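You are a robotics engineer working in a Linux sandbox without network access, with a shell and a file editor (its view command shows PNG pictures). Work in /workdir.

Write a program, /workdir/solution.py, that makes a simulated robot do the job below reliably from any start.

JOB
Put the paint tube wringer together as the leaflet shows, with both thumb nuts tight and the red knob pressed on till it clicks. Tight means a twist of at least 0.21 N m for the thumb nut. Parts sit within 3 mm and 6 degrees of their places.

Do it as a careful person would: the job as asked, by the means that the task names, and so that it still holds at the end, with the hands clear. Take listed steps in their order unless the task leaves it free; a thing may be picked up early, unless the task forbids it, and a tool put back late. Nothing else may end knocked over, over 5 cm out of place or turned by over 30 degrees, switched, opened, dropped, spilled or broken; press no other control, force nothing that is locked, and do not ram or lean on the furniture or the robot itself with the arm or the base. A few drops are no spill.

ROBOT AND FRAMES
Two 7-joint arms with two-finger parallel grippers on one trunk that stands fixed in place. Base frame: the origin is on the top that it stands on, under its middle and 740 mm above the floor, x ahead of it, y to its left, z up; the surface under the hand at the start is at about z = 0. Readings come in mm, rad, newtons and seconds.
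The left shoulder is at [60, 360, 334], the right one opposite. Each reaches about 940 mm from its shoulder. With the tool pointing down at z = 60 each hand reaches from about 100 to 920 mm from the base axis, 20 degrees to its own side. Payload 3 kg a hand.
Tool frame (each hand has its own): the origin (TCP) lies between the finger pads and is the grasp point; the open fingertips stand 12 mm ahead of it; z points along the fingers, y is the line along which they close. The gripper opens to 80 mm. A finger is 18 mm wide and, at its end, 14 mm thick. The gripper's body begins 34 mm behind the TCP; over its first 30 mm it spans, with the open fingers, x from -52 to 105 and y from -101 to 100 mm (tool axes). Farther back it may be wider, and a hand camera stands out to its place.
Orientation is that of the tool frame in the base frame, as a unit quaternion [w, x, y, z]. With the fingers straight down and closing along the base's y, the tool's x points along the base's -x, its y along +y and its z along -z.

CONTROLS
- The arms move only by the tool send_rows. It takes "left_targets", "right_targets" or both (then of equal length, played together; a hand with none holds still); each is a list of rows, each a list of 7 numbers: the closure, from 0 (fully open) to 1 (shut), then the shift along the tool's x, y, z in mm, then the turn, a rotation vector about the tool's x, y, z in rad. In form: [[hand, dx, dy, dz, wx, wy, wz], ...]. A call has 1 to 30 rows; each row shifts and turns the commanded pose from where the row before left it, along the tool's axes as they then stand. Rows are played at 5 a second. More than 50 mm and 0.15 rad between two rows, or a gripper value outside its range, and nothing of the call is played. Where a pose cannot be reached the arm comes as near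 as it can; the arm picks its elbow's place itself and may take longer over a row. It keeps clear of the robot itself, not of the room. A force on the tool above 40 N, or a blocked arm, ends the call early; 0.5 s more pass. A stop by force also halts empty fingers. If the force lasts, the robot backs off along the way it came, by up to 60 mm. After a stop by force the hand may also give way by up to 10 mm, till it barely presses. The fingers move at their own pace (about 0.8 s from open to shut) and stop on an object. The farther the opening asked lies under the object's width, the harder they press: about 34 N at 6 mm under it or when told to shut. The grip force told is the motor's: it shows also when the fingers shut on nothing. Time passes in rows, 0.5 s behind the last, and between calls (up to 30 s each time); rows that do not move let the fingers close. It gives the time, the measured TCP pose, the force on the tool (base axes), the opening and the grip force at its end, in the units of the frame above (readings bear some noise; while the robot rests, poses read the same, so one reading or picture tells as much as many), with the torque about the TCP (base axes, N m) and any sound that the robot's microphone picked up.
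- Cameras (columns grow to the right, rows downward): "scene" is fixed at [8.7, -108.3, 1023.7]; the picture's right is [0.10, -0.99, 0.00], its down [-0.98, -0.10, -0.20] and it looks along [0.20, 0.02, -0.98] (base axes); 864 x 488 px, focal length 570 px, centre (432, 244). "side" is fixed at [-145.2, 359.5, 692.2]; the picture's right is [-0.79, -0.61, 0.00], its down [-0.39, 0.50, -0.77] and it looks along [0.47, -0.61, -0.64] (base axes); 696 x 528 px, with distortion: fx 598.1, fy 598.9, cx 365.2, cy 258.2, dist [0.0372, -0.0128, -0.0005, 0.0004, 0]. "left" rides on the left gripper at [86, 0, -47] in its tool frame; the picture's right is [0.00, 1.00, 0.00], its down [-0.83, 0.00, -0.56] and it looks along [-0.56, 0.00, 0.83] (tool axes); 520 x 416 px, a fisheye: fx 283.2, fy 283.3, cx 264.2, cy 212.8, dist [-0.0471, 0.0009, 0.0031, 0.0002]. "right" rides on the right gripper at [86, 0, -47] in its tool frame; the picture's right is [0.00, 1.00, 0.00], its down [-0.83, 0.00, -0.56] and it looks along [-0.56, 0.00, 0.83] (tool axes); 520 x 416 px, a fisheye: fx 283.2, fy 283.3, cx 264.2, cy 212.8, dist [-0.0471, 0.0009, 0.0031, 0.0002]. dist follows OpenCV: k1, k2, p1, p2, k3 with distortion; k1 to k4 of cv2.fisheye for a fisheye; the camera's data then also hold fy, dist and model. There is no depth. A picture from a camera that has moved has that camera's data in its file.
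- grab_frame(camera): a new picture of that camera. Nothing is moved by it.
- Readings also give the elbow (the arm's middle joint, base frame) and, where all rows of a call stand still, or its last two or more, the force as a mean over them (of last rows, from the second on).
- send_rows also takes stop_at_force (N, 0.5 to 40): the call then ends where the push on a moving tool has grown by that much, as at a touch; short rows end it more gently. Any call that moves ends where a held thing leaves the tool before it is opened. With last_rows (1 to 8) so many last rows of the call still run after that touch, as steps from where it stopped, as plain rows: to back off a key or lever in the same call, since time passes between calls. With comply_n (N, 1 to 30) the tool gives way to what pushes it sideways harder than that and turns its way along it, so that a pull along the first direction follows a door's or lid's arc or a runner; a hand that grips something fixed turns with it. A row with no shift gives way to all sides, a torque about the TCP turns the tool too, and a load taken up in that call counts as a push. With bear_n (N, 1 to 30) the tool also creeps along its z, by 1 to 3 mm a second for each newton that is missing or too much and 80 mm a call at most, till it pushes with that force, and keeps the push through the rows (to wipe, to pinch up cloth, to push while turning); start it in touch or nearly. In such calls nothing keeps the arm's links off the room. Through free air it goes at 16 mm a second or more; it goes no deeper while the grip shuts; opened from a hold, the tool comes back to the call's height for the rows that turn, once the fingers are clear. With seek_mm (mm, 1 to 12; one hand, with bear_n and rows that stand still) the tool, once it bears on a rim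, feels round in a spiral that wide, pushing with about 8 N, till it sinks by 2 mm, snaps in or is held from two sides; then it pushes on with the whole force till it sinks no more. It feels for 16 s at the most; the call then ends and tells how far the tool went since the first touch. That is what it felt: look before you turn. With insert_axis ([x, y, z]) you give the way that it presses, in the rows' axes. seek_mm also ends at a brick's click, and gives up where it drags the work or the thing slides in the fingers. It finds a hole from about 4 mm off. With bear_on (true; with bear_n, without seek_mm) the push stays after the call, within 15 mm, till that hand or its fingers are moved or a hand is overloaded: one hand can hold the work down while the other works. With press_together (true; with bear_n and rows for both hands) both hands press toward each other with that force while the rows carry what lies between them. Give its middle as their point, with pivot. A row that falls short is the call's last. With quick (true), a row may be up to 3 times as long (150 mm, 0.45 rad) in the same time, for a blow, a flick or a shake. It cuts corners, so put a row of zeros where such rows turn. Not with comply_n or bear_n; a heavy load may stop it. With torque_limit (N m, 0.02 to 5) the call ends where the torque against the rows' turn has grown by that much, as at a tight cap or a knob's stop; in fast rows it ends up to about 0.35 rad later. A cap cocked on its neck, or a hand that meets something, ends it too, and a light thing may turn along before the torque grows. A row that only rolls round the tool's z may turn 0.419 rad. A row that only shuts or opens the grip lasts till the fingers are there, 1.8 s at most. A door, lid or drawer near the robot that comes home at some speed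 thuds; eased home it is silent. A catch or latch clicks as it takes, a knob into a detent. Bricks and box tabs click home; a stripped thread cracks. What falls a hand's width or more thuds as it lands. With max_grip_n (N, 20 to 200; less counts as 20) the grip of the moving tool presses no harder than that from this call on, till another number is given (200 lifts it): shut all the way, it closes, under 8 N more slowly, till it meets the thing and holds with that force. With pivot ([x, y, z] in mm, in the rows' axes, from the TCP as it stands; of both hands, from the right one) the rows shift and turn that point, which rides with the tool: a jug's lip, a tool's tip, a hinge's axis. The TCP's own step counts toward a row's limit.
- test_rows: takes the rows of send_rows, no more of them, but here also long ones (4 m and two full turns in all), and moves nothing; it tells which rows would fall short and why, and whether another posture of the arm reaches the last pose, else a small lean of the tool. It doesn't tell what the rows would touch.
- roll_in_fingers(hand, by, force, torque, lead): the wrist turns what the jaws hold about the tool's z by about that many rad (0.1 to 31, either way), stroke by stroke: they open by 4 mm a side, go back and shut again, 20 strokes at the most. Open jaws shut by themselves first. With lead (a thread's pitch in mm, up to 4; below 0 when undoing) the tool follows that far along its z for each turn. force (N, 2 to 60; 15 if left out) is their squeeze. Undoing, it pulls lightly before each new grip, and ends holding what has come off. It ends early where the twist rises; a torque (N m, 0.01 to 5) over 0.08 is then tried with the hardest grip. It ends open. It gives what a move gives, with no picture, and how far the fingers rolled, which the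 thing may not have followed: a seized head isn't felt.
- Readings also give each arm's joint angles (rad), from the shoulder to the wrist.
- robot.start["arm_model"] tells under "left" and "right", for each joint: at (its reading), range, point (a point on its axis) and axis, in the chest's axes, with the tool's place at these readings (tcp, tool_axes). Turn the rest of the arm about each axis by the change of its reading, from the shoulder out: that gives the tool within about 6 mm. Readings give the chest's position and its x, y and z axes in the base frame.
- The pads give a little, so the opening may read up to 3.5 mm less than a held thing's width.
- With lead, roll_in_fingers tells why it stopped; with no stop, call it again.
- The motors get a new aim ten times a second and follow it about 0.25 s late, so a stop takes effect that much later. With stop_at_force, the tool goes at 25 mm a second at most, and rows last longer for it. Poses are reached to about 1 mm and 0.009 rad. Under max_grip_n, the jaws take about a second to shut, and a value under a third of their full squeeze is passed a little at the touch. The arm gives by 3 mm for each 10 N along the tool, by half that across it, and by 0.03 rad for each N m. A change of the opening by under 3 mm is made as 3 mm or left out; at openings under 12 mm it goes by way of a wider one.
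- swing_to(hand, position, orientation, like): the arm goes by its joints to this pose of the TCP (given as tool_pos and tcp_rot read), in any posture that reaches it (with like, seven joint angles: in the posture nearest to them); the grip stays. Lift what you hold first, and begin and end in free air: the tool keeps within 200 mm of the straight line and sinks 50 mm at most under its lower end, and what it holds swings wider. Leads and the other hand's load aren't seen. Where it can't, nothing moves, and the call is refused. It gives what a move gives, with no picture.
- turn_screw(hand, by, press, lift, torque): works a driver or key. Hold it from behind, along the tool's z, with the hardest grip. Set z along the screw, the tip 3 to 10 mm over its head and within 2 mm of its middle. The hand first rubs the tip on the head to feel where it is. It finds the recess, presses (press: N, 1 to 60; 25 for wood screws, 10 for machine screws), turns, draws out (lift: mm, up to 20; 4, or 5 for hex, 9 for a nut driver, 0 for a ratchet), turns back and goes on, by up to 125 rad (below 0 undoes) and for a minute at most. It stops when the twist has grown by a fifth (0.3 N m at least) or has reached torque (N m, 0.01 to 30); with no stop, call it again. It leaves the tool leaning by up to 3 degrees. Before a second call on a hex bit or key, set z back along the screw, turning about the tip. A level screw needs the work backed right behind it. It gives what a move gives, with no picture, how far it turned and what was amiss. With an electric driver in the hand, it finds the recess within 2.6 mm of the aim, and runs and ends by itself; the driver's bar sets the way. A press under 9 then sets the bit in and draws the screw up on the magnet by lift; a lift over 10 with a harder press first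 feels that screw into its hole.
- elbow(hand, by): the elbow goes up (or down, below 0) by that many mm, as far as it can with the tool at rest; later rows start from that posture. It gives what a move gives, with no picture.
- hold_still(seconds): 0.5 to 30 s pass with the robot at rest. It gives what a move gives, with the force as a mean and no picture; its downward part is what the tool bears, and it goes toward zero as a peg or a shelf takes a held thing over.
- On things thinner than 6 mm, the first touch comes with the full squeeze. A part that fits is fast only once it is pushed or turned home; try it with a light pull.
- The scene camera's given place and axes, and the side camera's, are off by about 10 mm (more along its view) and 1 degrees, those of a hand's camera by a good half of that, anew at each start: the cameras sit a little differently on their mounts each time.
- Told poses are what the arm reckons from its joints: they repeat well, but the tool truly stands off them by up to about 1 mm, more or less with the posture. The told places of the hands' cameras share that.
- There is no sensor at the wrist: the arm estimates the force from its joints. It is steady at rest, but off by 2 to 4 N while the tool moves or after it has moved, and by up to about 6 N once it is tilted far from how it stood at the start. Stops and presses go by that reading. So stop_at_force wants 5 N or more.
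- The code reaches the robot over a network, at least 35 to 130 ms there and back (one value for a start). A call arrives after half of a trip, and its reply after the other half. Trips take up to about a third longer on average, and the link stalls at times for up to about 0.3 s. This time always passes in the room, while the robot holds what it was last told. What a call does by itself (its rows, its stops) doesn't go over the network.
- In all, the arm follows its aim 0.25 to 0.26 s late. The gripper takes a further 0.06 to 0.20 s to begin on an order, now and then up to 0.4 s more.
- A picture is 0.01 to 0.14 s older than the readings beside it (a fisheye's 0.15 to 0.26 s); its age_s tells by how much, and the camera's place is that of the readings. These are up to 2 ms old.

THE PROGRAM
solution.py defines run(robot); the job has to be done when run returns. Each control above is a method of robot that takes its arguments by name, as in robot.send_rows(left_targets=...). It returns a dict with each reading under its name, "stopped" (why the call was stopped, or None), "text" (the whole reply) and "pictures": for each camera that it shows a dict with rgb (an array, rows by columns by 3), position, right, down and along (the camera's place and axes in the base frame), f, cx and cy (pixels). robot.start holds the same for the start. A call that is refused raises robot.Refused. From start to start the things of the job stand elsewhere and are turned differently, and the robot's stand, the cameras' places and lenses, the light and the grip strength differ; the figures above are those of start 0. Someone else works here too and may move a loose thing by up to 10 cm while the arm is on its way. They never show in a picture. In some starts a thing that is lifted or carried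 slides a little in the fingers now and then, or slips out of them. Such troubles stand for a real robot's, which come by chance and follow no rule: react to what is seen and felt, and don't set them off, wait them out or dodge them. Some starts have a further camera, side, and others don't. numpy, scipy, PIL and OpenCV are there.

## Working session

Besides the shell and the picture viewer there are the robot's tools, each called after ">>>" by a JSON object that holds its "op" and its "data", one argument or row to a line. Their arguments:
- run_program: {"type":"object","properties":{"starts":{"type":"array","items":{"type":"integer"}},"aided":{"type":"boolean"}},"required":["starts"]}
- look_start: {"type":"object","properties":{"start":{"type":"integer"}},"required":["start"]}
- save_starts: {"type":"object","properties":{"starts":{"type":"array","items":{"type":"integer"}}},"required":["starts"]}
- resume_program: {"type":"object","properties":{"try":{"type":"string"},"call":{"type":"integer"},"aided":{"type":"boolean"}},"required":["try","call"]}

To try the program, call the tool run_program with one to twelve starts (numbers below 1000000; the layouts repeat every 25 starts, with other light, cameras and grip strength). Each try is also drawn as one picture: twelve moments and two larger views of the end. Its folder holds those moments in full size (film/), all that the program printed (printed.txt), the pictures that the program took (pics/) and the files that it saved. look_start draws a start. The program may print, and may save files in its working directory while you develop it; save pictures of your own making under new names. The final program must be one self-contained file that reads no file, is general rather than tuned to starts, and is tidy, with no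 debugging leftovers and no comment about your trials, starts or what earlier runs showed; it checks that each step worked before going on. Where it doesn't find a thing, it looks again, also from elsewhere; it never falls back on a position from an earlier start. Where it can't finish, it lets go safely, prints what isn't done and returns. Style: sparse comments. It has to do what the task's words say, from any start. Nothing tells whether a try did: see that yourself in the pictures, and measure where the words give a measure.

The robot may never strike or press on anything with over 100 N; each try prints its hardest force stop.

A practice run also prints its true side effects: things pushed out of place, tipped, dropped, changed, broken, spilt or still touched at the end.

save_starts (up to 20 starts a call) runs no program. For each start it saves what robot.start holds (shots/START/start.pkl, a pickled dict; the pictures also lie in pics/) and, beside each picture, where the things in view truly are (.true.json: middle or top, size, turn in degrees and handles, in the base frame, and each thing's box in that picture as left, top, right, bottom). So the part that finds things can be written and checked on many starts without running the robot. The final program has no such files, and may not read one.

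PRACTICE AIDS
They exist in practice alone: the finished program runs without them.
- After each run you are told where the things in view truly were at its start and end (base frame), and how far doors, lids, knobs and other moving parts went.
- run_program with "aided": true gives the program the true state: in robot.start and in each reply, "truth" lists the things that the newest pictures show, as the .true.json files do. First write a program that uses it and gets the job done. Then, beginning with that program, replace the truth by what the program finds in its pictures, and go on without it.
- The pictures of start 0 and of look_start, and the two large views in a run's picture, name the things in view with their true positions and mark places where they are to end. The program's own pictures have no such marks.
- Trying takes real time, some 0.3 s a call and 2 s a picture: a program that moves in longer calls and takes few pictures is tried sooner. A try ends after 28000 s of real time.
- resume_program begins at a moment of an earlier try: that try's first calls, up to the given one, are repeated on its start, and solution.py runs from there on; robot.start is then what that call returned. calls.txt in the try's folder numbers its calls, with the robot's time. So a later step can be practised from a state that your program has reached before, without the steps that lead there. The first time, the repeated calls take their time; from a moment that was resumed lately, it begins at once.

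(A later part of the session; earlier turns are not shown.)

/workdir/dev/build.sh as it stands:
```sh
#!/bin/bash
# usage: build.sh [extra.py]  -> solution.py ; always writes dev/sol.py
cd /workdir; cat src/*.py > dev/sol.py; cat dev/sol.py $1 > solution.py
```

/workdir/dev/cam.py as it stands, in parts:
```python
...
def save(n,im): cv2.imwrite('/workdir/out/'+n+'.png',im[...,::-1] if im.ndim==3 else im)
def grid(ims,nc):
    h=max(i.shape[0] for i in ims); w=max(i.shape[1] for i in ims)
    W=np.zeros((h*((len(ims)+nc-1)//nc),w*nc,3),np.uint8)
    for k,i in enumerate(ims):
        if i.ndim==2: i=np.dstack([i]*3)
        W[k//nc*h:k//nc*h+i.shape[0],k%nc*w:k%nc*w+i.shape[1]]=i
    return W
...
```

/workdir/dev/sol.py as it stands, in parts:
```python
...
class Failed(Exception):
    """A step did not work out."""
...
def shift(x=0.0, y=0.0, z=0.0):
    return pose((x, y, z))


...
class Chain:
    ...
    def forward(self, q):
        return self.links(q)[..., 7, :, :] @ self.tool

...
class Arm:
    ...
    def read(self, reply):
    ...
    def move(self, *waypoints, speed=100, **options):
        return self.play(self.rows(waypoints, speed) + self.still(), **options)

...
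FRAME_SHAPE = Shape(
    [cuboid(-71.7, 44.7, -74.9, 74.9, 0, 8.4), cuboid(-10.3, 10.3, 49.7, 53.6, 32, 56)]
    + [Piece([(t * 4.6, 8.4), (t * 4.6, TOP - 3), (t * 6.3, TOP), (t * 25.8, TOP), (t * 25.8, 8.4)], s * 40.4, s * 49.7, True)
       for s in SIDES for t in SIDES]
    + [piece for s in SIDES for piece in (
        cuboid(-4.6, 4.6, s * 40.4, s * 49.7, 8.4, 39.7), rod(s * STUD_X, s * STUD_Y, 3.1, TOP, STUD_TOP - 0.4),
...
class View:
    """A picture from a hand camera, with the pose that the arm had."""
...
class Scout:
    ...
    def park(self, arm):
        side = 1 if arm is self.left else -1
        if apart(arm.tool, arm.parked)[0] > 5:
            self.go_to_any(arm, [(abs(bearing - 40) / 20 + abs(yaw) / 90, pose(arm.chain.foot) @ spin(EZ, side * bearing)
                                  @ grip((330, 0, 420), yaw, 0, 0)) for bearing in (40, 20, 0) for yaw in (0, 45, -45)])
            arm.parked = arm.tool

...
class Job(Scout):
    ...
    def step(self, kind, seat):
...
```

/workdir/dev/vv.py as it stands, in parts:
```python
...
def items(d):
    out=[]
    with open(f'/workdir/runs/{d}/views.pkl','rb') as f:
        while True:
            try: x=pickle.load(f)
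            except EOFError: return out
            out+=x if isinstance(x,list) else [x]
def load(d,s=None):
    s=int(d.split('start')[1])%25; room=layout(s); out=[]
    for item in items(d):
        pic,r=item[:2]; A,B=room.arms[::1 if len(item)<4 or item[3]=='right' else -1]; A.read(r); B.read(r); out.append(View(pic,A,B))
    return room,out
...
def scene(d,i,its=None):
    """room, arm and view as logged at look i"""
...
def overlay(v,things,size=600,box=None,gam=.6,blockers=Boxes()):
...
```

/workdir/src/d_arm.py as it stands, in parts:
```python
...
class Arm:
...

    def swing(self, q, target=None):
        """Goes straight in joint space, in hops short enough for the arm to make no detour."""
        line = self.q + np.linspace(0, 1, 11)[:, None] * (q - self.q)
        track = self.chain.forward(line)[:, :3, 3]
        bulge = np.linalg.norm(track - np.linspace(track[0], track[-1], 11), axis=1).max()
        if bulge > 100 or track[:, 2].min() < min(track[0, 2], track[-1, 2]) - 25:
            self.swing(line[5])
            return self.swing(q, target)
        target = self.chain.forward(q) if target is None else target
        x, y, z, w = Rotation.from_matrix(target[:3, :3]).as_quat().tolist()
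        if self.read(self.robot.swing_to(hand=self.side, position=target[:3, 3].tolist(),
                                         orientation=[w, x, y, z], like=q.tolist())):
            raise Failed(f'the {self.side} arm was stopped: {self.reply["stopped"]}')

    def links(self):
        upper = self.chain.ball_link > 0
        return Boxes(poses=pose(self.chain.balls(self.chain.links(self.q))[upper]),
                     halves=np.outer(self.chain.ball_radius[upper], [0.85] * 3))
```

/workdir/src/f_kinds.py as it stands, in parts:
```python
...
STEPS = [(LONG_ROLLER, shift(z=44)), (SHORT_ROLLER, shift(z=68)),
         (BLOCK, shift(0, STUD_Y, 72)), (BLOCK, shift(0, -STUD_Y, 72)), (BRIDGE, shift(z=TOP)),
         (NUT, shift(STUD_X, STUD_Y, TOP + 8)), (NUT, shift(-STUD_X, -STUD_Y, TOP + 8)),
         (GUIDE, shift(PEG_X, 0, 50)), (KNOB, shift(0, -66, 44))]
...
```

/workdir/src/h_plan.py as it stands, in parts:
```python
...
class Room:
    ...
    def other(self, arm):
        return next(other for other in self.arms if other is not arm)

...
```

View /workdir/runs/010_start2/film.png

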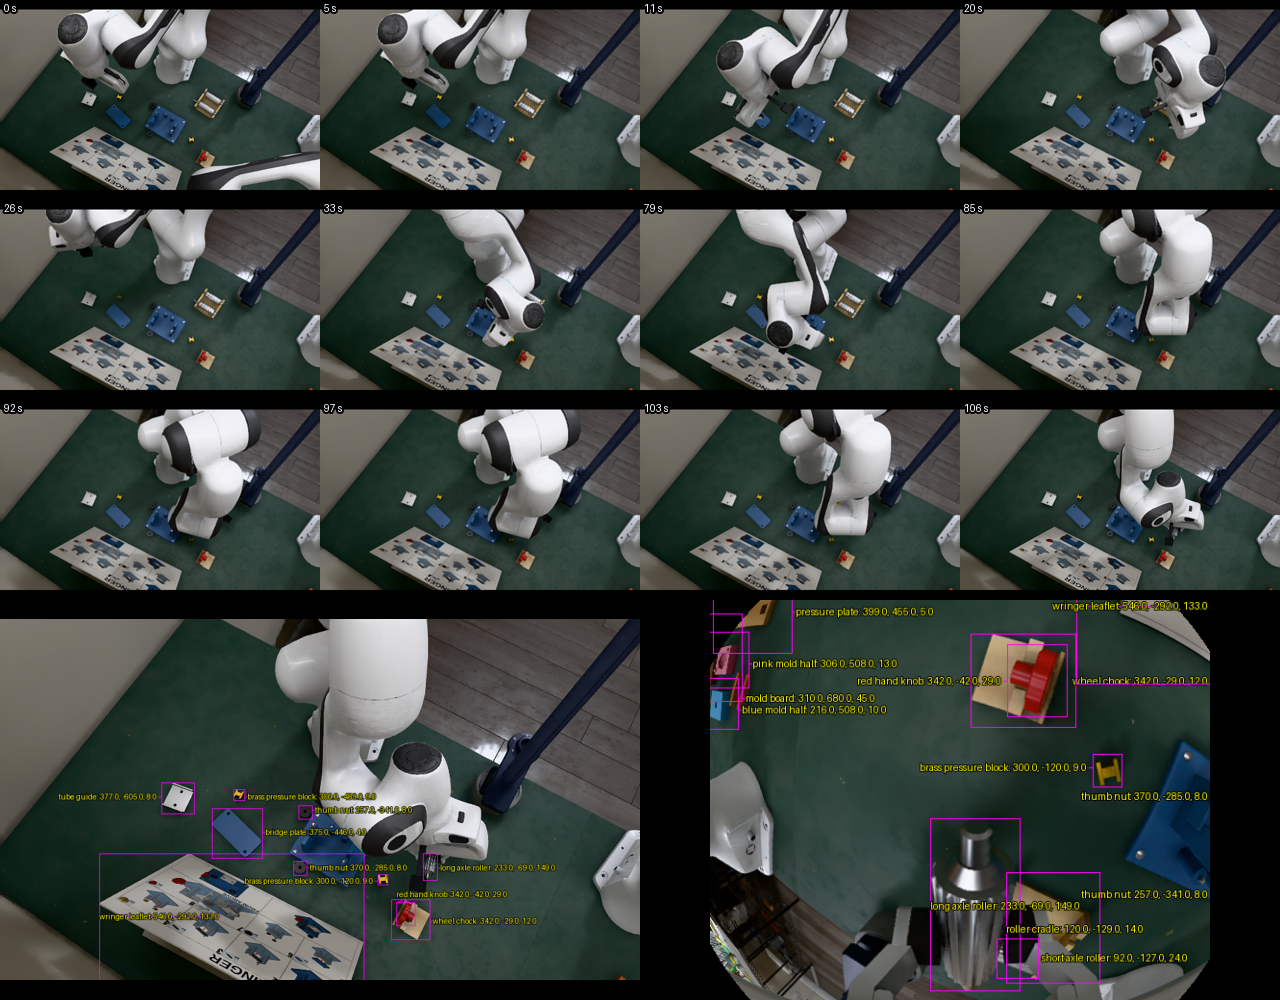

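```bash
cd /workdir; cat > dev/r_log.py <<'E'


import pickle as _pickle, os as _os, time as _time
_views = []
def _logged(self, arm):
    reply = self.robot.hold_still(seconds=0.5)
    for each in self.room.arms: each.read(reply)
    o = self.robot.grab_frame(camera=arm.side); pic = o['pictures'][arm.side]
    r = self.room
    state = dict(lens=arm.lens, frame=r.frame, leaflet=r.leaflet, cradle=r.cradle, chock=r.chock, span=r.span, parts=[(p.kind.name, p.place, p.mounted) for p in r.parts],
                 held=arm.held and r.parts.index(arm.held), in_hand=getattr(arm, 'in_hand', None))
    with open('views.pkl', 'ab') as f:
        _pickle.dump((pic, {k: v for k, v in reply.items() if k != 'pictures'}, o.get('truth'), arm.side, state), f)
    _views.append(0); print(f'#{len(_views) - 1}', end=' ')
    return View(pic, arm, self.room.other(arm))
Scout.look = _logged

class _Spy:
    def __init__(self, robot): self.robot, self.start, self.Refused, self.n = robot, robot.start, robot.Refused, 0
    def __getattr__(self, name):
        def call(**k):
            try: r = getattr(self.robot, name)(**k)
            except self.Refused as e:
                print('REFUSED', name, str(e)[:300]); 
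                with open('log.txt', 'a') as f: print('REFUSED', name, k, e, file=f)
                raise
            self.n += 1
            with open('log.txt', 'a') as f: print(self.n, name, str(k)[-250:], '\n   ', r.get('text', '')[:900].replace('\n', ' | '), file=f)
            return r
        return call

_KINDS = {k.name: k for k, _ in STEPS}
class _P(_pickle.Pickler):
    def persistent_id(self, o):
        return o.name if isinstance(o, Kind) else 'robot' if isinstance(o, _Spy) else 'C:' + o.__name__ if isinstance(o, type) and globals().get(o.__name__) is o and o.__module__ == __name__ else None
class _U(_pickle.Unpickler):
    def persistent_load(self, i): return self.spy if i == 'robot' else globals()[i[2:]] if i.startswith('C:') else _KINDS[i]
_step = Job.step
def _saved(self, kind, seat):
    i = next(i for i, s in enumerate(STEPS) if s[1] is seat)
    with open(f'state{i}.pkl', 'wb') as f: _P(f).dump(self)
    print(f'[step {i} call {self.robot.n}]', end=' ')
    return _step(self, kind, seat)
Job.step = _saved
_run = run
def run(robot):
    np.set_printoptions(suppress=True)
    spy = _Spy(robot)
    if not _os.path.exists('/workdir/dev/resume.txt'): return _run(spy)
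    d, i = open('/workdir/dev/resume.txt').read().split()[:2]
    with open(f'/workdir/runs/{d}/state{i}.pkl', 'rb') as f:
        u = _U(f); u.spy = spy; job = u.load()
    r = spy.hold_still(seconds=0.5)
    for a in job.room.arms: a.read(r)
    for kind, seat in STEPS[int(i):]: job.step(kind, seat)
    job.park(job.right)
E
dev/build.sh dev/r_log.py
```

```text
(no output)
```

>>> {"op": "run_program", "data": {
  "starts": [2],
  "aided": true
}}

```text
start 2: the program crashed; ended at 103 s after 64 calls; force stops 0; side effects: tw drive is still touched; picture: runs/011_start2/film.png
truly, at the start (base frame, mm): long axle roller middle [147.0, -140.0, 24.0], turned -4.0 degrees; short axle roller middle [92.0, -127.0, 24.0], turned -4.0 degrees; brass pressure block middle [300.0, -120.0, 9.0], turned -53.0 degrees; brass pressure block middle [300.0, -489.0, 9.0], turned -82.0 degrees; bridge plate middle [375.0, -446.0, 4.0], turned -103.0 degrees; tube guide middle [377.0, -605.0, 8.0], turned -170.0 degrees; thumb nut middle [370.0, -285.0, 8.0], turned -160.0 degrees; thumb nut middle [257.0, -341.0, 8.0], turned -86.0 degrees; red hand knob middle [342.0, -42.0, 29.0], turned 91.0 degrees; wringer leaflet middle [546.0, -292.0, 133.0], turned -85.0 degrees; wheel chock middle [342.0, -29.0, 12.0], turned -89.0 degrees
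truly, at the end (base frame, mm): long axle roller middle [247.0, -90.0, 103.0], turned -8.0 degrees; short axle roller middle [91.0, -127.0, 24.0], turned -4.0 degrees; brass pressure block middle [300.0, -120.0, 9.0], turned -53.0 degrees; brass pressure block middle [300.0, -489.0, 9.0], turned -82.0 degrees; bridge plate middle [375.0, -446.0, 4.0], turned -103.0 degrees; tube guide middle [377.0, -605.0, 8.0], turned -170.0 degrees; thumb nut middle [370.0, -285.0, 8.0], turned -160.0 degrees; thumb nut middle [257.0, -341.0, 8.0], turned -86.0 degrees; red hand knob middle [342.0, -42.0, 29.0], turned 91.0 degrees; wheel chock middle [342.0, -29.0, 12.0], turned -89.0 degrees; roller cradle middle [119.0, -129.0, 14.0], turned -94.0 degrees; wringer leaflet middle [546.0, -292.0, 133.0], turned -85.0 degrees; pink mold half middle [306.0, 508.0, 13.0], turned -87.0 degrees; pressure plate middle [399.0, 455.0, 5.0], turned -92.0 degrees
[377.0, -604.0]), (0.35, [363.0, -606.0]), (0.33, [372.0, -581.0]), (0.25, [406.0, -599.0])]
brass block [(0.78, [300.0, -118.0]), (0.63, [299.0, -488.0]), (0.37, [115.0, -175.0]), (0.35, [166.0, -150.0])]
brass block [(0.63, [299.0, -488.0]), (0.37, [115.0, -175.0]), (0.35, [166.0, -150.0]), (0.34, [107.0, -175.0])]
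thumb nut [(0.79, [369.0, -284.0]), (0.77, [256.0, -340.0]), (0.5, [447.0, -204.0]), (0.22, [90.0, -437.0])]
thumb nut [(0.77, [256.0, -340.0]), (0.5, [447.0, -204.0]), (0.4, [79.0, -436.0]), (0.22, [90.0, -437.0])]
[step 0 call 33] long roller right 5.8 at 47.9
#10   long roller: score 0.73 [ 0.07 -0.54  0.42 -0.   -0.    0.01]
#11   long roller: score 0.68 [ 0.09  0.39  0.97  0.   -0.   -0.01]
  width 23.1 32.6 [-0.2  0.  -2. ]
#12   in hand: share 0.52 [ 0.12 -0.84 -0.01] [-0.6  0.3 -0.5] width 23.1
REFUSED swing_to it found no way there; nothing moved
REFUSED swing_to it found no way there; nothing moved
REFUSED swing_to it found no way there; nothing moved
REFUSED swing_to it found no way there; nothing moved
REFUSED swing_to it found no way there; nothing moved
REFUSED swing_to it found no way there; nothing moved
REFUSED swing_to it found no way there; nothing moved
REFUSED swing_to it found no way there; nothing moved
REFUSED swing_to it found no way there; nothing moved
REFUSED swing_to it found no way there; nothing moved
REFUSED swing_to it found no way there; nothing moved
REFUSED swing_to it found no way there; nothing moved
Traceback (most recent call last):
  File "solution.py", line 1315, in run
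    if not _os.path.exists('/workdir/dev/resume.txt'): return _run(spy)
                                                              ~~~~^^^^^
  File "solution.py", line 1265, in run
    job.step(kind, seat)
    ~~~~~~~~^^^^^^^^^^^^
  File "solution.py", line 1309, in _saved
    return _step(self, kind, seat)
  File "solution.py", line 1257, in step
    self.mount(arm, part, seat, width)
    ~~~~~~~~~~^^^^^^^^^^^^^^^^^^^^^^^^
  File "solution.py", line 1212, in mount
    move = self.travel(arm, best_moves(space, ranked_paths(space, seat_paths(room.frame @ seat, kind, hold)), arm.q))
  File "solution.py", line 1019, in travel
    raise Failed(f'the {arm.side} arm found no way')
<run_path>.Failed: the right arm found no way
```

```bash
cd /workdir; grep -n "REFUSED" runs/011_start2/log.txt | cut -c1-420 | head -12; grep -A1 "swing_to" runs/011_start2/log.txt | grep -v REFUSED | tail -5 | cut -c1-1100
```

```text
103:REFUSED swing_to {'hand': 'right', 'position': [372.1685681567769, -72.92137217351171, 180.23857615528505], 'orientation': [-0.14096006285395882, 0.9552828800795251, 0.050136999050271275, 0.25505129098557566], 'like': [0.8136093657599868, -0.06890827115323495, -0.2434349292730952, 2.6304958769157833, -2.130615457352655, 0.02538957382894652, -0.5560963578364437]} it found no way there; nothing moved
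104:REFUSED swing_to {'hand': 'right', 'position': [402.4448182607127, -77.49545727812887, 219.04527074357168], 'orientation': [-0.21533826710449855, 0.6895819284403717, -0.6747667688117827, 0.15098345073615188], 'like': [0.5217946308394624, -0.21105433208410468, 0.09861573885513714, 2.7477978498342566, -1.048075280972527, 0.22767575505736798, 0.01875530664116276]} it found no way there; nothing moved
105:REFUSED swing_to {'hand': 'right', 'position': [286.60844185139746, 8.576843269541996, 79.01397589937199], 'orientation': [-0.09993601061451107, 0.9507229381586908, -0.20320564709971004, 0.2117691045175164], 'like': [1.6170228137846978, 0.27781886475952, -0.642044340444716, 2.5739027963289436, -1.5508846100406175, 0.1651817105898759, -0.17575613328367257]} it found no way there; nothing moved
106:REFUSED swing_to {'hand': 'right', 'position': [365.77880890977485, -97.72516943951103, 140.36673515856012], 'orientation': [-0.1610528764538912, 0.7971292775992632, -0.5603364306869721, 0.1570667699578384], 'like': [0.8459658689137817, -0.038725716278892514, -0.26659677781208385, 2.7482573314419505, -1.5323427236869283, 0.17886847406526457, 0.15483806830973124]} it found no way there; nothing moved
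107:REFUSED swing_to {'hand': 'right', 'position': [338.7159289420697, -68.99274618799319, 144.1393353906438], 'orientation': [-0.17785182729662943, 0.7538831676648694, -0.6236800844282083, 0.10512872740814155], 'like': [0.5511201961828583, -0.04945584256732177, 0.1054505126904986, 2.769735677919683, -1.3812147197679039, 0.12150182558640182, 0.2544400588913369]} it found no way there; nothing moved
108:REFUSED swing_to {'hand': 'right', 'position': [337.9974233037892, -13.593831138511348, 129.757453711016], 'orientation': [-0.15863057845733428, 0.8940379598616242, -0.3866516682192769, 0.16134730666486732], 'like': [1.512387348784812, 0.117586435542259, -0.7322590502343616, 2.6242140093340853, -1.458315562099156, 0.1077911687279201, -0.08957684859150716]} it found no way there; nothing moved
111:REFUSED swing_to {'hand': 'right', 'position': [412.33959805529094, -116.59855731202933, 146.9025174378662], 'orientation': [0.13327187192164514, -0.47047675837034253, 0.8612540443091286, -0.1383173855630758], 'like': [0.6886663404660003, -0.01921707636974357, -0.10032467797307024, 2.694048740034836, -0.9633955212548635, 0.36801350279397854, 0.4812161474337353]} it found no way there; nothing moved
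112:REFUSED swing_to {'hand': 'right', 'position': [419.12482117603764, -66.35775716040308, 185.3317030107413], 'orientation': [-0.20364141917927533, 0.7194840490860521, -0.6277966808311765, 0.21620407730370894], 'like': [0.5402431208806131, -0.05224629701735181, 0.11356903079968877, 2.6286088283825926, -1.41435448534716, 0.33301550201771196, 0.26773917499445776]} it found no way there; nothing moved
113:REFUSED swing_to {'hand': 'right', 'position': [450.9046374144922, -27.833118879143854, 240.71547624376288], 'orientation': [-0.25593662091819164, 0.8143317087556808, -0.43041315651262, 0.2934362433116837], 'like': [1.2677987193331173, -0.08537150504884253, -0.5955637356104695, 2.515296890248443, -1.74340821397606, 0.35311475622274896, 0.10133398423911943]} it found no way there; nothing moved
114:REFUSED swing_to {'hand': 'right', 'position': [411.04547588990044, -109.81371752001883, 119.25359047350423], 'orientation': [-0.049150427769815964, 0.7656350286427277, -0.595648806383242, 0.2378859765087312], 'like': [1.6451888765830525, 0.14834718800487673, -0.9834879866400005, 2.6479734020828305, -1.0391762433262186, 0.3720997605585554, -0.1659447104762123]} it found no way there; nothing moved
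115:REFUSED swing_to {'hand': 'right', 'position': [382.46985366252, -88.70518865048797, 169.73557374183582], 'orientation': [-0.1664065516974065, 0.7066665621664274, -0.6697259397392202, 0.15619985630108457], 'like': [0.3497393502437671, -0.1186133830890029, 0.28417652339996596, 2.7609636364939965, -1.12804732746743, 0.2362708748060514, 0.0891551855167858]} it found no way there; nothing moved
116:REFUSED swing_to {'hand': 'right', 'position': [433.9873402735003, -287.6363873583216, 259.03917174230037], 'orientation': [0.21956445175524752, -0.4152989600682982, 0.8510019148698091, -0.2347636389638006], 'like': [0.47191065038377766, -0.5756953719388489, -0.3055508804542375, 2.9284981769525453, -1.2769686524953174, 0.49934269153291205, 0.3443045263392726]} it found no way there; nothing moved
36 swing_to entation': [-0.06721682509550221, 0.7307771673135169, 0.677009666778403, -0.05571841029595564], 'like': [1.0535582969320476, 0.18253849466975325, -0.11229408088068382, 2.6445852236454352, -2.717566793100234, -0.4340339675613323, -0.9477399999999978]} 
    clock: 83.9 | left_tool_pos: [312.7, 571.8, 419.8] | left_tcp_rot: [0.0, -0.344, 0.939, 0.001] | left_wrist_force: [0.6, -0.5, -0.6] | left_moment: [-0.01, 0.16, 0.19] | left_gripper_width: 80.0 | left_finger_force: 0.0 | left_joint angles: [-0.351, -0.768, -0.262, 2.506, -0.185, 1.388, 0.194] | left_elbow: [-99.0, 323.9, 617.1] | right_tool_pos: [147.5, -129.6, 98.8] | right_tcp_rot: [-0.068, 0.731, 0.677, -0.053] | right_wrist_force: [-0.4, 0.4, -0.7] | right_moment: [-0.04, -0.01, -0.12] | right_gripper_width: 36.3 | right_finger_force: 0.0 | right_joint angles: [1.121, 0.18, -0.188, 2.653, -2.683, -0.435, -0.988] | right_elbow: [133.2, -244.0, 631.0] | chest position: [-0.0, 0.2, 333.9] | chest axes: [[1.0, 0.0, 0.0],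 [0.0, 1.0, 0.0], [0.0, 0.0, 1.0]]
--
52 swing_to entation': [-0.10180610292769032, 0.9240782407311717, 0.36471788439580216, 0.051920970866399976], 'like': [0.9493332734389761, 0.1640080454980473, -0.25143451926278876, 2.564449976476513, -2.4599403680459377, -0.319802441850668, -0.6864899462714529]} 
    clock: 101.9 | left_tool_pos: [312.8, 571.7, 419.8] | left_tcp_rot: [0.0, -0.344, 0.939, 0.001] | left_wrist_force: [0.4, -0.3, -0.9] | left_moment: [-0.05, 0.15, 0.18] | left_gripper_width: 80.0 | left_finger_force: 0.0 | left_joint angles: [-0.351, -0.768, -0.264, 2.506, -0.185, 1.388, 0.194] | left_elbow: [-99.0, 323.9, 617.1] | right_tool_pos: [255.2, -84.7, 110.5] | right_tcp_rot: [-0.103, 0.924, 0.365, 0.052] | right_wrist_force: [-2.1, -0.2, -4.6] | right_moment: [-0.02, -0.03, -0.04] | right_gripper_width: 23.1 | right_finger_force: 32.3 | right_joint angles: [0.991, 0.166, -0.305, 2.573, -2.414, -0.323, -0.742] | right_elbow: [151.9, -265.0, 633.1] | chest position: [-0.0, 0.2, 333.9] | chest axes: [[1.0, 0.0, 0.0], [0.0, 1.0, 0.0], [0.0, 0.0, 1.0]]
```

```bash
cd /workdir; tail -4 runs/011_start2/calls.txt; cat > dev/r_p.py <<'E'

import pickle
def run(robot):
    np.set_printoptions(suppress=True, precision=2, linewidth=200)
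    print(list(robot.start.keys()))
    st = pickle.load(open('/workdir/shots/2/start.pkl', 'rb'))
    class RB: start = st
    arm = Arm(RB, 'right'); arm.robot = robot; arm.read(robot.hold_still(seconds=0.5))
    def go(q, like=True):
        T = arm.chain.forward(q); x, y, z, w = Rotation.from_matrix(T[:3, :3]).as_quat().tolist()
        t0 = arm.reply['clock']
        try:
            arm.read(robot.swing_to(hand='right', position=T[:3, 3].tolist(), orientation=[w, x, y, z], **(dict(like=q.tolist()) if like else {})))
            print('ok', T[:3, 3].round(), 'tilt', round(np.degrees(np.arccos(-T[2, 2]))), 'dq', arm.q - q, round(arm.reply['clock'] - t0, 1)); return True
        except robot.Refused as e:
            print('NO', T[:3, 3].round(), 'tilt', round(np.degrees(np.arccos(-T[2, 2]))), q)
    g = np.array([0.6886663404660003, -0.01921707636974357, -0.10032467797307024, 2.694048740034836, -0.9633955212548635, 0.36801350279397854, 0.4812161474337353])
    q0 = arm.q
    for f in np.linspace(0, 1, 9)[1:]: go(q0 + f * (g - q0))
    q1 = arm.q
    for f in (1, .7, .5, .3): 
        if go(q1 + f * (q0 - q1)): break
E
dev/build.sh dev/r_p.py
```

```text
49 97.6 s send_rows
50 98.7 s hold_still
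51 98.8 s grab_frame
52 101.9 s swing_to
```

>>> {"op": "resume_program", "data": {
  "try": "011_start2",
  "call": 52
}}

```text
start 2: the program ran to its end; ended at 112 s after 12 calls; force stops 0; side effects: tw drive is still touched; picture: runs/012_start2/film.png
truly, at the start (base frame, mm): long axle roller middle [147.0, -140.0, 24.0], turned -4.0 degrees; short axle roller middle [92.0, -127.0, 24.0], turned -4.0 degrees; brass pressure block middle [300.0, -120.0, 9.0], turned -53.0 degrees; brass pressure block middle [300.0, -489.0, 9.0], turned -82.0 degrees; bridge plate middle [375.0, -446.0, 4.0], turned -103.0 degrees; tube guide middle [377.0, -605.0, 8.0], turned -170.0 degrees; thumb nut middle [370.0, -285.0, 8.0], turned -160.0 degrees; thumb nut middle [257.0, -341.0, 8.0], turned -86.0 degrees; red hand knob middle [342.0, -42.0, 29.0], turned 91.0 degrees; wringer leaflet middle [546.0, -292.0, 133.0], turned -85.0 degrees; wheel chock middle [342.0, -29.0, 12.0], turned -89.0 degrees
truly, at the end (base frame, mm): long axle roller middle [345.0, -35.0, 129.0], turned -14.0 degrees; short axle roller middle [91.0, -127.0, 24.0], turned -4.0 degrees; brass pressure block middle [300.0, -120.0, 9.0], turned -53.0 degrees; brass pressure block middle [300.0, -489.0, 9.0], turned -82.0 degrees; bridge plate middle [375.0, -446.0, 4.0], turned -103.0 degrees; tube guide middle [377.0, -605.0, 8.0], turned -170.0 degrees; thumb nut middle [370.0, -285.0, 8.0], turned -160.0 degrees; thumb nut middle [257.0, -341.0, 8.0], turned -86.0 degrees; red hand knob middle [342.0, -42.0, 29.0], turned 91.0 degrees; wheel chock middle [342.0, -29.0, 12.0], turned -89.0 degrees; roller cradle middle [119.0, -129.0, 14.0], turned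 -94.0 degrees; wringer leaflet middle [546.0, -292.0, 133.0], turned -85.0 degrees; pink mold half middle [306.0, 508.0, 13.0], turned -87.0 degrees; mold board middle [310.0, 680.0, 45.0], turned -90.0 degrees; blue mold half middle [216.0, 508.0, 10.0], turned -87.0 degrees; pressure plate middle [399.0, 455.0, 5.0], turned -92.0 degrees
['stopped', 'text', 'clock', 'left_tool_pos', 'left_tcp_rot', 'left_wrist_force', 'left_moment', 'left_gripper_width', 'left_finger_force', 'left_joint angles', 'left_elbow', 'right_tool_pos', 'right_tcp_rot', 'right_wrist_force', 'right_moment', 'right_gripper_width', 'right_finger_force', 'right_joint angles', 'right_elbow', 'chest position', 'chest axes', 'pictures', 'arm_model']
ok [273. -62. 115.] tilt 17 dq [-0.01 -0.    0.    0.01  0.04  0.   -0.04] 1.0
ok [297. -47. 122.] tilt 21 dq [ 0.01  0.   -0.01  0.    0.01 -0.   -0.01] 1.0
ok [323. -40. 129.] tilt 24 dq [ 0.06  0.   -0.06  0.    0.02 -0.01 -0.01] 1.1
ok [350. -43. 136.] tilt 25 dq [ 0.09  0.   -0.08 -0.   -0.   -0.01  0.  ] 1.0
ok [374. -53. 141.] tilt 26 dq [ 0.11  0.   -0.11 -0.   -0.01 -0.01  0.02] 1.0
ok [393. -70. 145.] tilt 26 dq [ 0.14  0.   -0.13 -0.    0.01 -0.   -0.01] 1.0
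ok [406. -92. 147.] tilt 24 dq [ 0.16  0.   -0.16 -0.   -0.    0.    0.  ] 1.0
ok [ 412. -117.  147.] tilt 22 dq [ 0.18  0.   -0.19 -0.   -0.   -0.   -0.  ] 1.1
NO [254. -85. 110.] tilt 13 [ 1.02  0.17 -0.32  2.57 -2.44 -0.33 -0.71]
NO [309. -44. 125.] tilt 22 [ 0.97  0.11 -0.31  2.6  -2.   -0.12 -0.35]
ok [351. -44. 136.] tilt 26 dq [-0.07 -0.    0.07  0.    0.02  0.01 -0.02] 2.3
```

```bash
cd /workdir; python - <<'E'
s=open('dev/r_p.py').read()
s=s[:s.index("    g = np.array")]+'''    g = np.array([0.6886663404660003, -0.01921707636974357, -0.10032467797307024, 2.694048740034836, -0.9633955212548635, 0.36801350279397854, 0.4812161474337353])
    q0 = arm.q
    print('nolike'); 
    if go(g, False): go(q0)
    for f in (.8,.6,.5,.4):
        if go(q0 + f * (g - q0)): break
    arm.move(shift(z=150) @ arm.tool); print(arm.q)
    home = np.array([0, -0.3, 0, 2.2, 0, 1.24, 0])
    for n in (1, 2, 4, 8):
        q1 = arm.q
        if all(go(q1 + (k + 1) / n * (home - q1)) for k in range(n)): break
    for j, d in ((6, 1.5), (6, -2.5), (0, -1.0), (4, 0.5), (4, 1.0), (5, -0.5), (5, -1.0), (5, -1.5), (2, .8)):
        q = home.copy(); q[j] += d; print(j, d, end=' ')
        if go(q): go(home)
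'''
open('dev/r_p.py','w').write(s)
E
dev/build.sh dev/r_p.py
```

```text
(no output)
```

>>> {"op": "resume_program", "data": {
  "try": "011_start2",
  "call": 52
}}

```text
start 2: the program ran to its end; ended at 151 s after 26 calls; force stops 0; side effects: none; picture: runs/013_start2/film.png
truly, at the start (base frame, mm): long axle roller middle [147.0, -140.0, 24.0], turned -4.0 degrees; short axle roller middle [92.0, -127.0, 24.0], turned -4.0 degrees; brass pressure block middle [300.0, -120.0, 9.0], turned -53.0 degrees; brass pressure block middle [300.0, -489.0, 9.0], turned -82.0 degrees; bridge plate middle [375.0, -446.0, 4.0], turned -103.0 degrees; tube guide middle [377.0, -605.0, 8.0], turned -170.0 degrees; thumb nut middle [370.0, -285.0, 8.0], turned -160.0 degrees; thumb nut middle [257.0, -341.0, 8.0], turned -86.0 degrees; red hand knob middle [342.0, -42.0, 29.0], turned 91.0 degrees; wringer leaflet middle [546.0, -292.0, 133.0], turned -85.0 degrees; wheel chock middle [342.0, -29.0, 12.0], turned -89.0 degrees
truly, at the end (base frame, mm): long axle roller middle [258.0, -80.0, 12.0], turned -47.0 degrees; short axle roller middle [91.0, -127.0, 24.0], turned -4.0 degrees; brass pressure block middle [300.0, -120.0, 9.0], turned -53.0 degrees; brass pressure block middle [300.0, -489.0, 9.0], turned -82.0 degrees; bridge plate middle [375.0, -446.0, 4.0], turned -103.0 degrees; tube guide middle [377.0, -605.0, 8.0], turned -170.0 degrees; thumb nut middle [370.0, -285.0, 8.0], turned -160.0 degrees; thumb nut middle [257.0, -341.0, 8.0], turned -86.0 degrees; red hand knob middle [342.0, -42.0, 29.0], turned 91.0 degrees; wringer leaflet middle [546.0, -292.0, 133.0], turned -85.0 degrees; pink mold half middle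 [306.0, 508.0, 13.0], turned -87.0 degrees; mold board middle [310.0, 680.0, 45.0], turned -90.0 degrees; blue mold half middle [216.0, 508.0, 10.0], turned -87.0 degrees; pressure plate middle [399.0, 455.0, 5.0], turned -92.0 degrees; wooden wedge middle [255.0, 428.0, 8.0], turned -87.0 degrees
['stopped', 'text', 'clock', 'left_tool_pos', 'left_tcp_rot', 'left_wrist_force', 'left_moment', 'left_gripper_width', 'left_finger_force', 'left_joint angles', 'left_elbow', 'right_tool_pos', 'right_tcp_rot', 'right_wrist_force', 'right_moment', 'right_gripper_width', 'right_finger_force', 'right_joint angles', 'right_elbow', 'chest position', 'chest axes', 'pictures', 'arm_model']
nolike
NO [ 412. -117.  147.] tilt 22 [ 0.69 -0.02 -0.1   2.69 -0.96  0.37  0.48]
NO [399. -78. 146.] tilt 25 [ 0.75  0.02 -0.14  2.67 -1.26  0.23  0.24]
NO [369. -50. 140.] tilt 26 [ 0.82  0.06 -0.19  2.64 -1.55  0.09  0.01]
NO [350. -43. 136.] tilt 25 [ 0.85  0.07 -0.21  2.63 -1.7   0.02 -0.11]
NO [329. -40. 130.] tilt 24 [ 0.89  0.09 -0.23  2.62 -1.85 -0.05 -0.23]
[ 0.63 -0.07  0.17  2.47 -2.85 -0.58 -0.18]
ok [ 524. -360.  407.] tilt 0 dq [ 0.  0.  0.  0.  0. -0.  0.] 4.6
6 1.5 ok [ 524. -360.  407.] tilt 0 dq [-0.05  0.    0.04 -0.    0.01  0.   -0.01] 2.8
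ok [ 524. -360.  407.] tilt 0 dq [ 0.01  0.   -0.01 -0.    0.    0.   -0.  ] 2.7
6 -2.5 ok [ 524. -360.  407.] tilt 0 dq [ 0.04  0.   -0.04  0.   -0.01 -0.    0.01] 4.2
ok [ 524. -360.  407.] tilt 0 dq [-0.02  0.    0.02 -0.    0.01 -0.   -0.  ] 4.1
0 -1.0 ok [ 311. -750.  407.] tilt 0 dq [ 0.04  0.   -0.03 -0.   -0.01  0.    0.01] 2.5
ok [ 524. -360.  407.] tilt 0 dq [-0.    0.    0.01 -0.    0.    0.    0.  ] 2.5
4 0.5 ok [ 531. -279.  427.] tilt 27 dq [ 0.02  0.   -0.02  0.   -0.   -0.    0.  ] 1.4
ok [ 524. -360.  407.] tilt 0 dq [-0. -0.  0.  0.  0. -0. -0.] 1.5
4 1.0 ok [ 549. -219.  480.] tilt 54 dq [ 0.01  0.   -0.01  0.   -0.   -0.   -0.01] 2.1
ok [ 524. -360.  407.] tilt 0 dq [-0.03  0.    0.03  0.    0.01  0.   -0.01] 2.1
5 -0.5 ok [ 612. -360.  475.] tilt 29 dq [-0.03  0.    0.03 -0.    0.01  0.01 -0.01] 1.4
ok [ 524. -360.  407.] tilt 0 dq [-0.03  0.    0.03  0.    0.01 -0.   -0.01] 1.5
5 -1.0 ok [ 657. -360.  577.] tilt 57 dq [-0.02  0.    0.02 -0.    0.02  0.   -0.01] 2.1
ok [ 524. -360.  407.] tilt 0 dq [-0.02 -0.    0.02  0.    0.01 -0.   -0.01] 2.1
5 -1.5 ok [ 648. -360.  688.] tilt 86 dq [ 0.    0.    0.    0.    0.03 -0.   -0.02] 2.8
ok [ 524. -360.  407.] tilt 0 dq [-0.03 -0.    0.03  0.    0.01 -0.   -0.01] 2.7
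2 0.8 ok [389. -26. 366.] tilt 13 dq [ 0.03  0.01 -0.03  0.   -0.01 -0.    0.01] 2.0
ok [ 524. -360.  407.] tilt 0 dq [-0.   -0.    0.    0.    0.   -0.01  0.  ] 2.2
```

```bash
cd /workdir; python - <<'E'
s=open('dev/r_p.py').read()
s=s.replace("arm.robot = robot;","arm.robot = robot; arm.closure = 1.0;")
s=s.replace("""    print('nolike'); 
    if go(g, False): go(q0)
    for f in (.8,.6,.5,.4):
        if go(q0 + f * (g - q0)): break
""","").replace("    print(list(robot.start.keys()))\n","")
s=s.replace("    home = np","    q1 = arm.q\n    if go(q1 + 0.7 * (g - q0)): go(q1)\n    home = np")
open('dev/r_p.py','w').write(s)
E
dev/build.sh dev/r_p.py
```

```text
(no output)
```

>>> {"op": "resume_program", "data": {
  "try": "011_start2",
  "call": 52
}}

```text
start 2: the program ran to its end; ended at 153 s after 27 calls; force stops 0; side effects: tw drive is still touched; picture: runs/014_start2/film.png
truly, at the start (base frame, mm): long axle roller middle [147.0, -140.0, 24.0], turned -4.0 degrees; short axle roller middle [92.0, -127.0, 24.0], turned -4.0 degrees; brass pressure block middle [300.0, -120.0, 9.0], turned -53.0 degrees; brass pressure block middle [300.0, -489.0, 9.0], turned -82.0 degrees; bridge plate middle [375.0, -446.0, 4.0], turned -103.0 degrees; tube guide middle [377.0, -605.0, 8.0], turned -170.0 degrees; thumb nut middle [370.0, -285.0, 8.0], turned -160.0 degrees; thumb nut middle [257.0, -341.0, 8.0], turned -86.0 degrees; red hand knob middle [342.0, -42.0, 29.0], turned 91.0 degrees; wringer leaflet middle [546.0, -292.0, 133.0], turned -85.0 degrees; wheel chock middle [342.0, -29.0, 12.0], turned -89.0 degrees
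truly, at the end (base frame, mm): long axle roller middle [534.0, -360.0, 400.0], turned 91.0 degrees; short axle roller middle [91.0, -127.0, 24.0], turned -4.0 degrees; brass pressure block middle [300.0, -120.0, 9.0], turned -53.0 degrees; brass pressure block middle [300.0, -489.0, 9.0], turned -82.0 degrees; bridge plate middle [375.0, -446.0, 4.0], turned -103.0 degrees; tube guide middle [377.0, -605.0, 8.0], turned -170.0 degrees; thumb nut middle [370.0, -285.0, 8.0], turned -160.0 degrees; thumb nut middle [257.0, -341.0, 8.0], turned -86.0 degrees; red hand knob middle [342.0, -42.0, 29.0], turned 91.0 degrees; wringer leaflet middle [546.0, -292.0, 133.0], turned -85.0 degrees; pink mold half middle [306.0, 508.0, 13.0], turned -87.0 degrees; mold board middle [310.0, 680.0, 45.0], turned -90.0 degrees; blue mold half middle [216.0, 508.0, 10.0], turned -87.0 degrees; pressure plate middle [399.0, 455.0, 5.0], turned -92.0 degrees; wooden wedge middle [255.0, 428.0, 8.0], turned -87.0 degrees
[ 0.68 -0.07  0.12  2.47 -2.87 -0.58 -0.16]
NO [343.  25. 277.] tilt 43 [ 0.45 -0.2   0.28  2.56 -1.83 -0.09  0.67]
NO [ 524. -360.  407.] tilt 0 [ 0.   -0.3   0.    2.2   0.    1.24  0.  ]
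NO [ 586. -118.  397.] tilt 57 [ 0.34 -0.18  0.06  2.33 -1.43  0.33 -0.08]
ok [415.   0. 298.] tilt 46 dq [ 0.01  0.   -0.01 -0.   -0.01  0.    0.  ] 1.9
ok [ 586. -118.  397.] tilt 57 dq [-0.04  0.    0.04  0.    0.01 -0.01 -0.  ] 2.2
ok [ 605. -304.  418.] tilt 38 dq [ 0.   -0.    0.   -0.    0.    0.01  0.  ] 1.7
ok [ 524. -360.  407.] tilt 0 dq [ 0.01  0.   -0.01 -0.   -0.    0.    0.01] 1.7
6 1.5 ok [ 524. -360.  407.] tilt 0 dq [-0.04  0.    0.03 -0.    0.01  0.   -0.01] 2.8
ok [ 524. -360.  407.] tilt 0 dq [ 0.01  0.   -0.01 -0.   -0.    0.    0.01] 2.8
6 -2.5 ok [ 524. -360.  407.] tilt 0 dq [ 0.04  0.   -0.04 -0.   -0.01 -0.    0.01] 4.1
ok [ 524. -360.  407.] tilt 0 dq [-0.02  0.    0.02  0.    0.01 -0.   -0.  ] 4.1
0 -1.0 ok [ 311. -750.  407.] tilt 0 dq [ 0.04 -0.   -0.03  0.   -0.01 -0.    0.01] 2.5
ok [ 524. -360.  407.] tilt 0 dq [ 0.    0.    0.   -0.    0.    0.    0.01] 2.4
4 0.5 ok [ 531. -279.  427.] tilt 27 dq [ 0.02  0.   -0.02  0.   -0.   -0.    0.  ] 1.5
ok [ 524. -360.  407.] tilt 0 dq [-0.  0.  0.  0.  0. -0.  0.] 1.4
4 1.0 ok [ 549. -219.  480.] tilt 54 dq [ 0.01 -0.   -0.01  0.   -0.   -0.01  0.  ] 2.1
ok [ 524. -360.  407.] tilt 0 dq [-0.04  0.    0.04  0.    0.01 -0.   -0.01] 2.2
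5 -0.5 ok [ 612. -360.  475.] tilt 29 dq [-0.04  0.    0.04 -0.    0.02  0.   -0.02] 1.4
ok [ 524. -360.  407.] tilt 0 dq [-0.04 -0.    0.04  0.    0.01 -0.   -0.01] 1.5
5 -1.0 ok [ 657. -360.  577.] tilt 57 dq [-0.03  0.    0.03 -0.    0.03 -0.   -0.02] 2.1
ok [ 524. -360.  407.] tilt 0 dq [-0.03 -0.    0.03  0.    0.01 -0.   -0.01] 2.1
5 -1.5 ok [ 648. -360.  688.] tilt 86 dq [ 0.02  0.   -0.01  0.    0.04 -0.   -0.04] 2.7
ok [ 524. -360.  407.] tilt 0 dq [-0.03  0.    0.03 -0.    0.01 -0.   -0.01] 2.8
2 0.8 ok [389. -26. 366.] tilt 13 dq [ 0.03  0.01 -0.02 -0.   -0.01 -0.    0.01] 2.2
ok [ 524. -360.  407.] tilt 0 dq [ 0.  0.  0.  0. -0.  0.  0.] 2.0
```

```bash
cd /workdir; python - <<'E'
p='src/d_arm.py'; s=open(p).read()
old=s[s.index("    def swing("):s.index("    def links(")]
new='''    def swing(self, q, target=None):
        """Goes straight in joint space, in hops short enough for the arm to make no detour."""
        line = self.q + np.linspace(0, 1, 11)[:, None] * (q - self.q)
        track = self.chain.forward(line)[:, :3, 3]
        bulge = np.linalg.norm(track - np.linspace(track[0], track[-1], 11), axis=1).max()
        if bulge < 100 and track[:, 2].min() > min(track[0, 2], track[-1, 2]) - 25:
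            goal = self.chain.forward(q) if target is None else target
            x, y, z, w = Rotation.from_matrix(goal[:3, :3]).as_quat().tolist()
            try:
                if self.read(self.robot.swing_to(hand=self.side, position=goal[:3, 3].tolist(),
                                                 orientation=[w, x, y, z], like=q.tolist())):
                    raise Failed(f'the {self.side} arm was stopped: {self.reply["stopped"]}')
                return
            except self.robot.Refused:
                if np.abs(q - self.q).max() < 0.3:
                    raise
        self.swing(line[5])
        self.swing(q, target)

'''
s=s.replace(old,new); open(p,'w').write(s)
E
sed -i "s/print('REFUSED', name, str(e)\[:300\]); /print('R', end=' ')/" dev/r_log.py
echo "011_start2 0" > dev/resume.txt; dev/build.sh dev/r_log.py
```

```text
(no output)
```

>>> {"op": "resume_program", "data": {
  "try": "011_start2",
  "call": 33,
  "aided": true
}}

```text
start 2: the program crashed; ended at 109 s after 47 calls; force stops 0; side effects: none; picture: runs/015_start2/film.png
truly, at the start (base frame, mm): long axle roller middle [147.0, -140.0, 24.0], turned -4.0 degrees; short axle roller middle [92.0, -127.0, 24.0], turned -4.0 degrees; brass pressure block middle [300.0, -120.0, 9.0], turned -53.0 degrees; brass pressure block middle [300.0, -489.0, 9.0], turned -82.0 degrees; bridge plate middle [375.0, -446.0, 4.0], turned -103.0 degrees; tube guide middle [377.0, -605.0, 8.0], turned -170.0 degrees; thumb nut middle [370.0, -285.0, 8.0], turned -160.0 degrees; thumb nut middle [257.0, -341.0, 8.0], turned -86.0 degrees; red hand knob middle [342.0, -42.0, 29.0], turned 91.0 degrees; wringer leaflet middle [546.0, -292.0, 133.0], turned -85.0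 degrees; wheel chock middle [342.0, -29.0, 12.0], turned -89.0 degrees
truly, at the end (base frame, mm): long axle roller middle [310.0, -259.0, 44.0], turned 0.0 degrees; short axle roller middle [92.0, -127.0, 24.0], turned -4.0 degrees; brass pressure block middle [300.0, -120.0, 9.0], turned -53.0 degrees; brass pressure block middle [300.0, -489.0, 9.0], turned -82.0 degrees; bridge plate middle [375.0, -446.0, 4.0], turned -103.0 degrees; tube guide middle [377.0, -605.0, 8.0], turned -170.0 degrees; thumb nut middle [370.0, -285.0, 8.0], turned -160.0 degrees; thumb nut middle [257.0, -341.0, 8.0], turned -86.0 degrees; red hand knob middle [342.0, -42.0, 29.0], turned 91.0 degrees; roller cradle middle [120.0, -129.0, 14.0], turned -94.0 degrees; wheel chock middle [342.0, -29.0, 12.0], turned -89.0 degrees; pink mold half middle [306.0, 508.0, 13.0], turned -87.0 degrees; pressure plate middle [399.0, 455.0, 5.0], turned -92.0 degrees
[step 0 call 1] long roller right 5.8 at 49.1
#0   long roller: score 0.77 [ 0.18 -0.62  0.31 -0.   -0.    0.  ]
#1   long roller: score 0.69 [ 0.01  0.58  1.1   0.01 -0.   -0.01]
  width 23.1 32.1 [-0.2 -0.3  0.9]
#2   in hand: share 0.55 [-0.09  0.06  0.11] [-0.   0.1 -0.2] width 23.1
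R #3   in hand: share 0.61 [-0.21 -0.18 -0.06] [-0.2 -0.2  0. ] width 23.1
  frame: share 0.67 [ 0.49 -0.46  0.56 -0.   -0.    0.  ]
#4   in hand: share 0.64 [ 0.29  0.21 -0.43] [-0.1  0.1 -0.1] width 23.1
  frame: share 0.60 [ 0.51 -0.2   1.   -0.   -0.   -0.  ]
  in: None [0.7 0.4 0.4] [ 0.   3.3 -1.1]
#5   long roller: score 0.00 [ 0.    3.26  1.27  0.01 -0.02 -0.01]
[step 1 call 38] short roller right 4.7 at 97.8
#6   short roller: score 0.54 [ 3.48  0.39  0.67 -0.    0.   -0.02]
Traceback (most recent call last):
  File "solution.py", line 1326, in run
    for kind, seat in STEPS[int(i):]: job.step(kind, seat)
                                      ~~~~~~~~^^^^^^^^^^^^
  File "solution.py", line 1314, in _saved
    return _step(self, kind, seat)
  File "solution.py", line 1261, in step
    self.take(arm, part, width, pick)
    ~~~~~~~~~^^^^^^^^^^^^^^^^^^^^^^^^
  File "solution.py", line 1174, in take
    raise Failed('not there')
<run_path>.Failed: not there
```

```bash
cd /workdir/dev; cat > s.py <<'E'
from vv import *
import sys
d=sys.argv[1]; its=items(d); ims=[]
for i in sys.argv[2:]:
    i=int(i); room,A,v=scene(d,i,its)
    th=[(FRAME_SHAPE,room.frame)]+[(p.kind.shape,v.tool@A.in_hand if p is A.held else p.place) for p in room.parts]
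    im=overlay(v,th,int(520*1.5),(0,0,520,416)); cv2.putText(im,str(i),(5,25),0,.8,(255,255,0),2); ims.append(im)
cam.save('a',cam.grid(ims,2))
E
python s.py 015_start2 3 4 5 6
```

```text
(no output)
```

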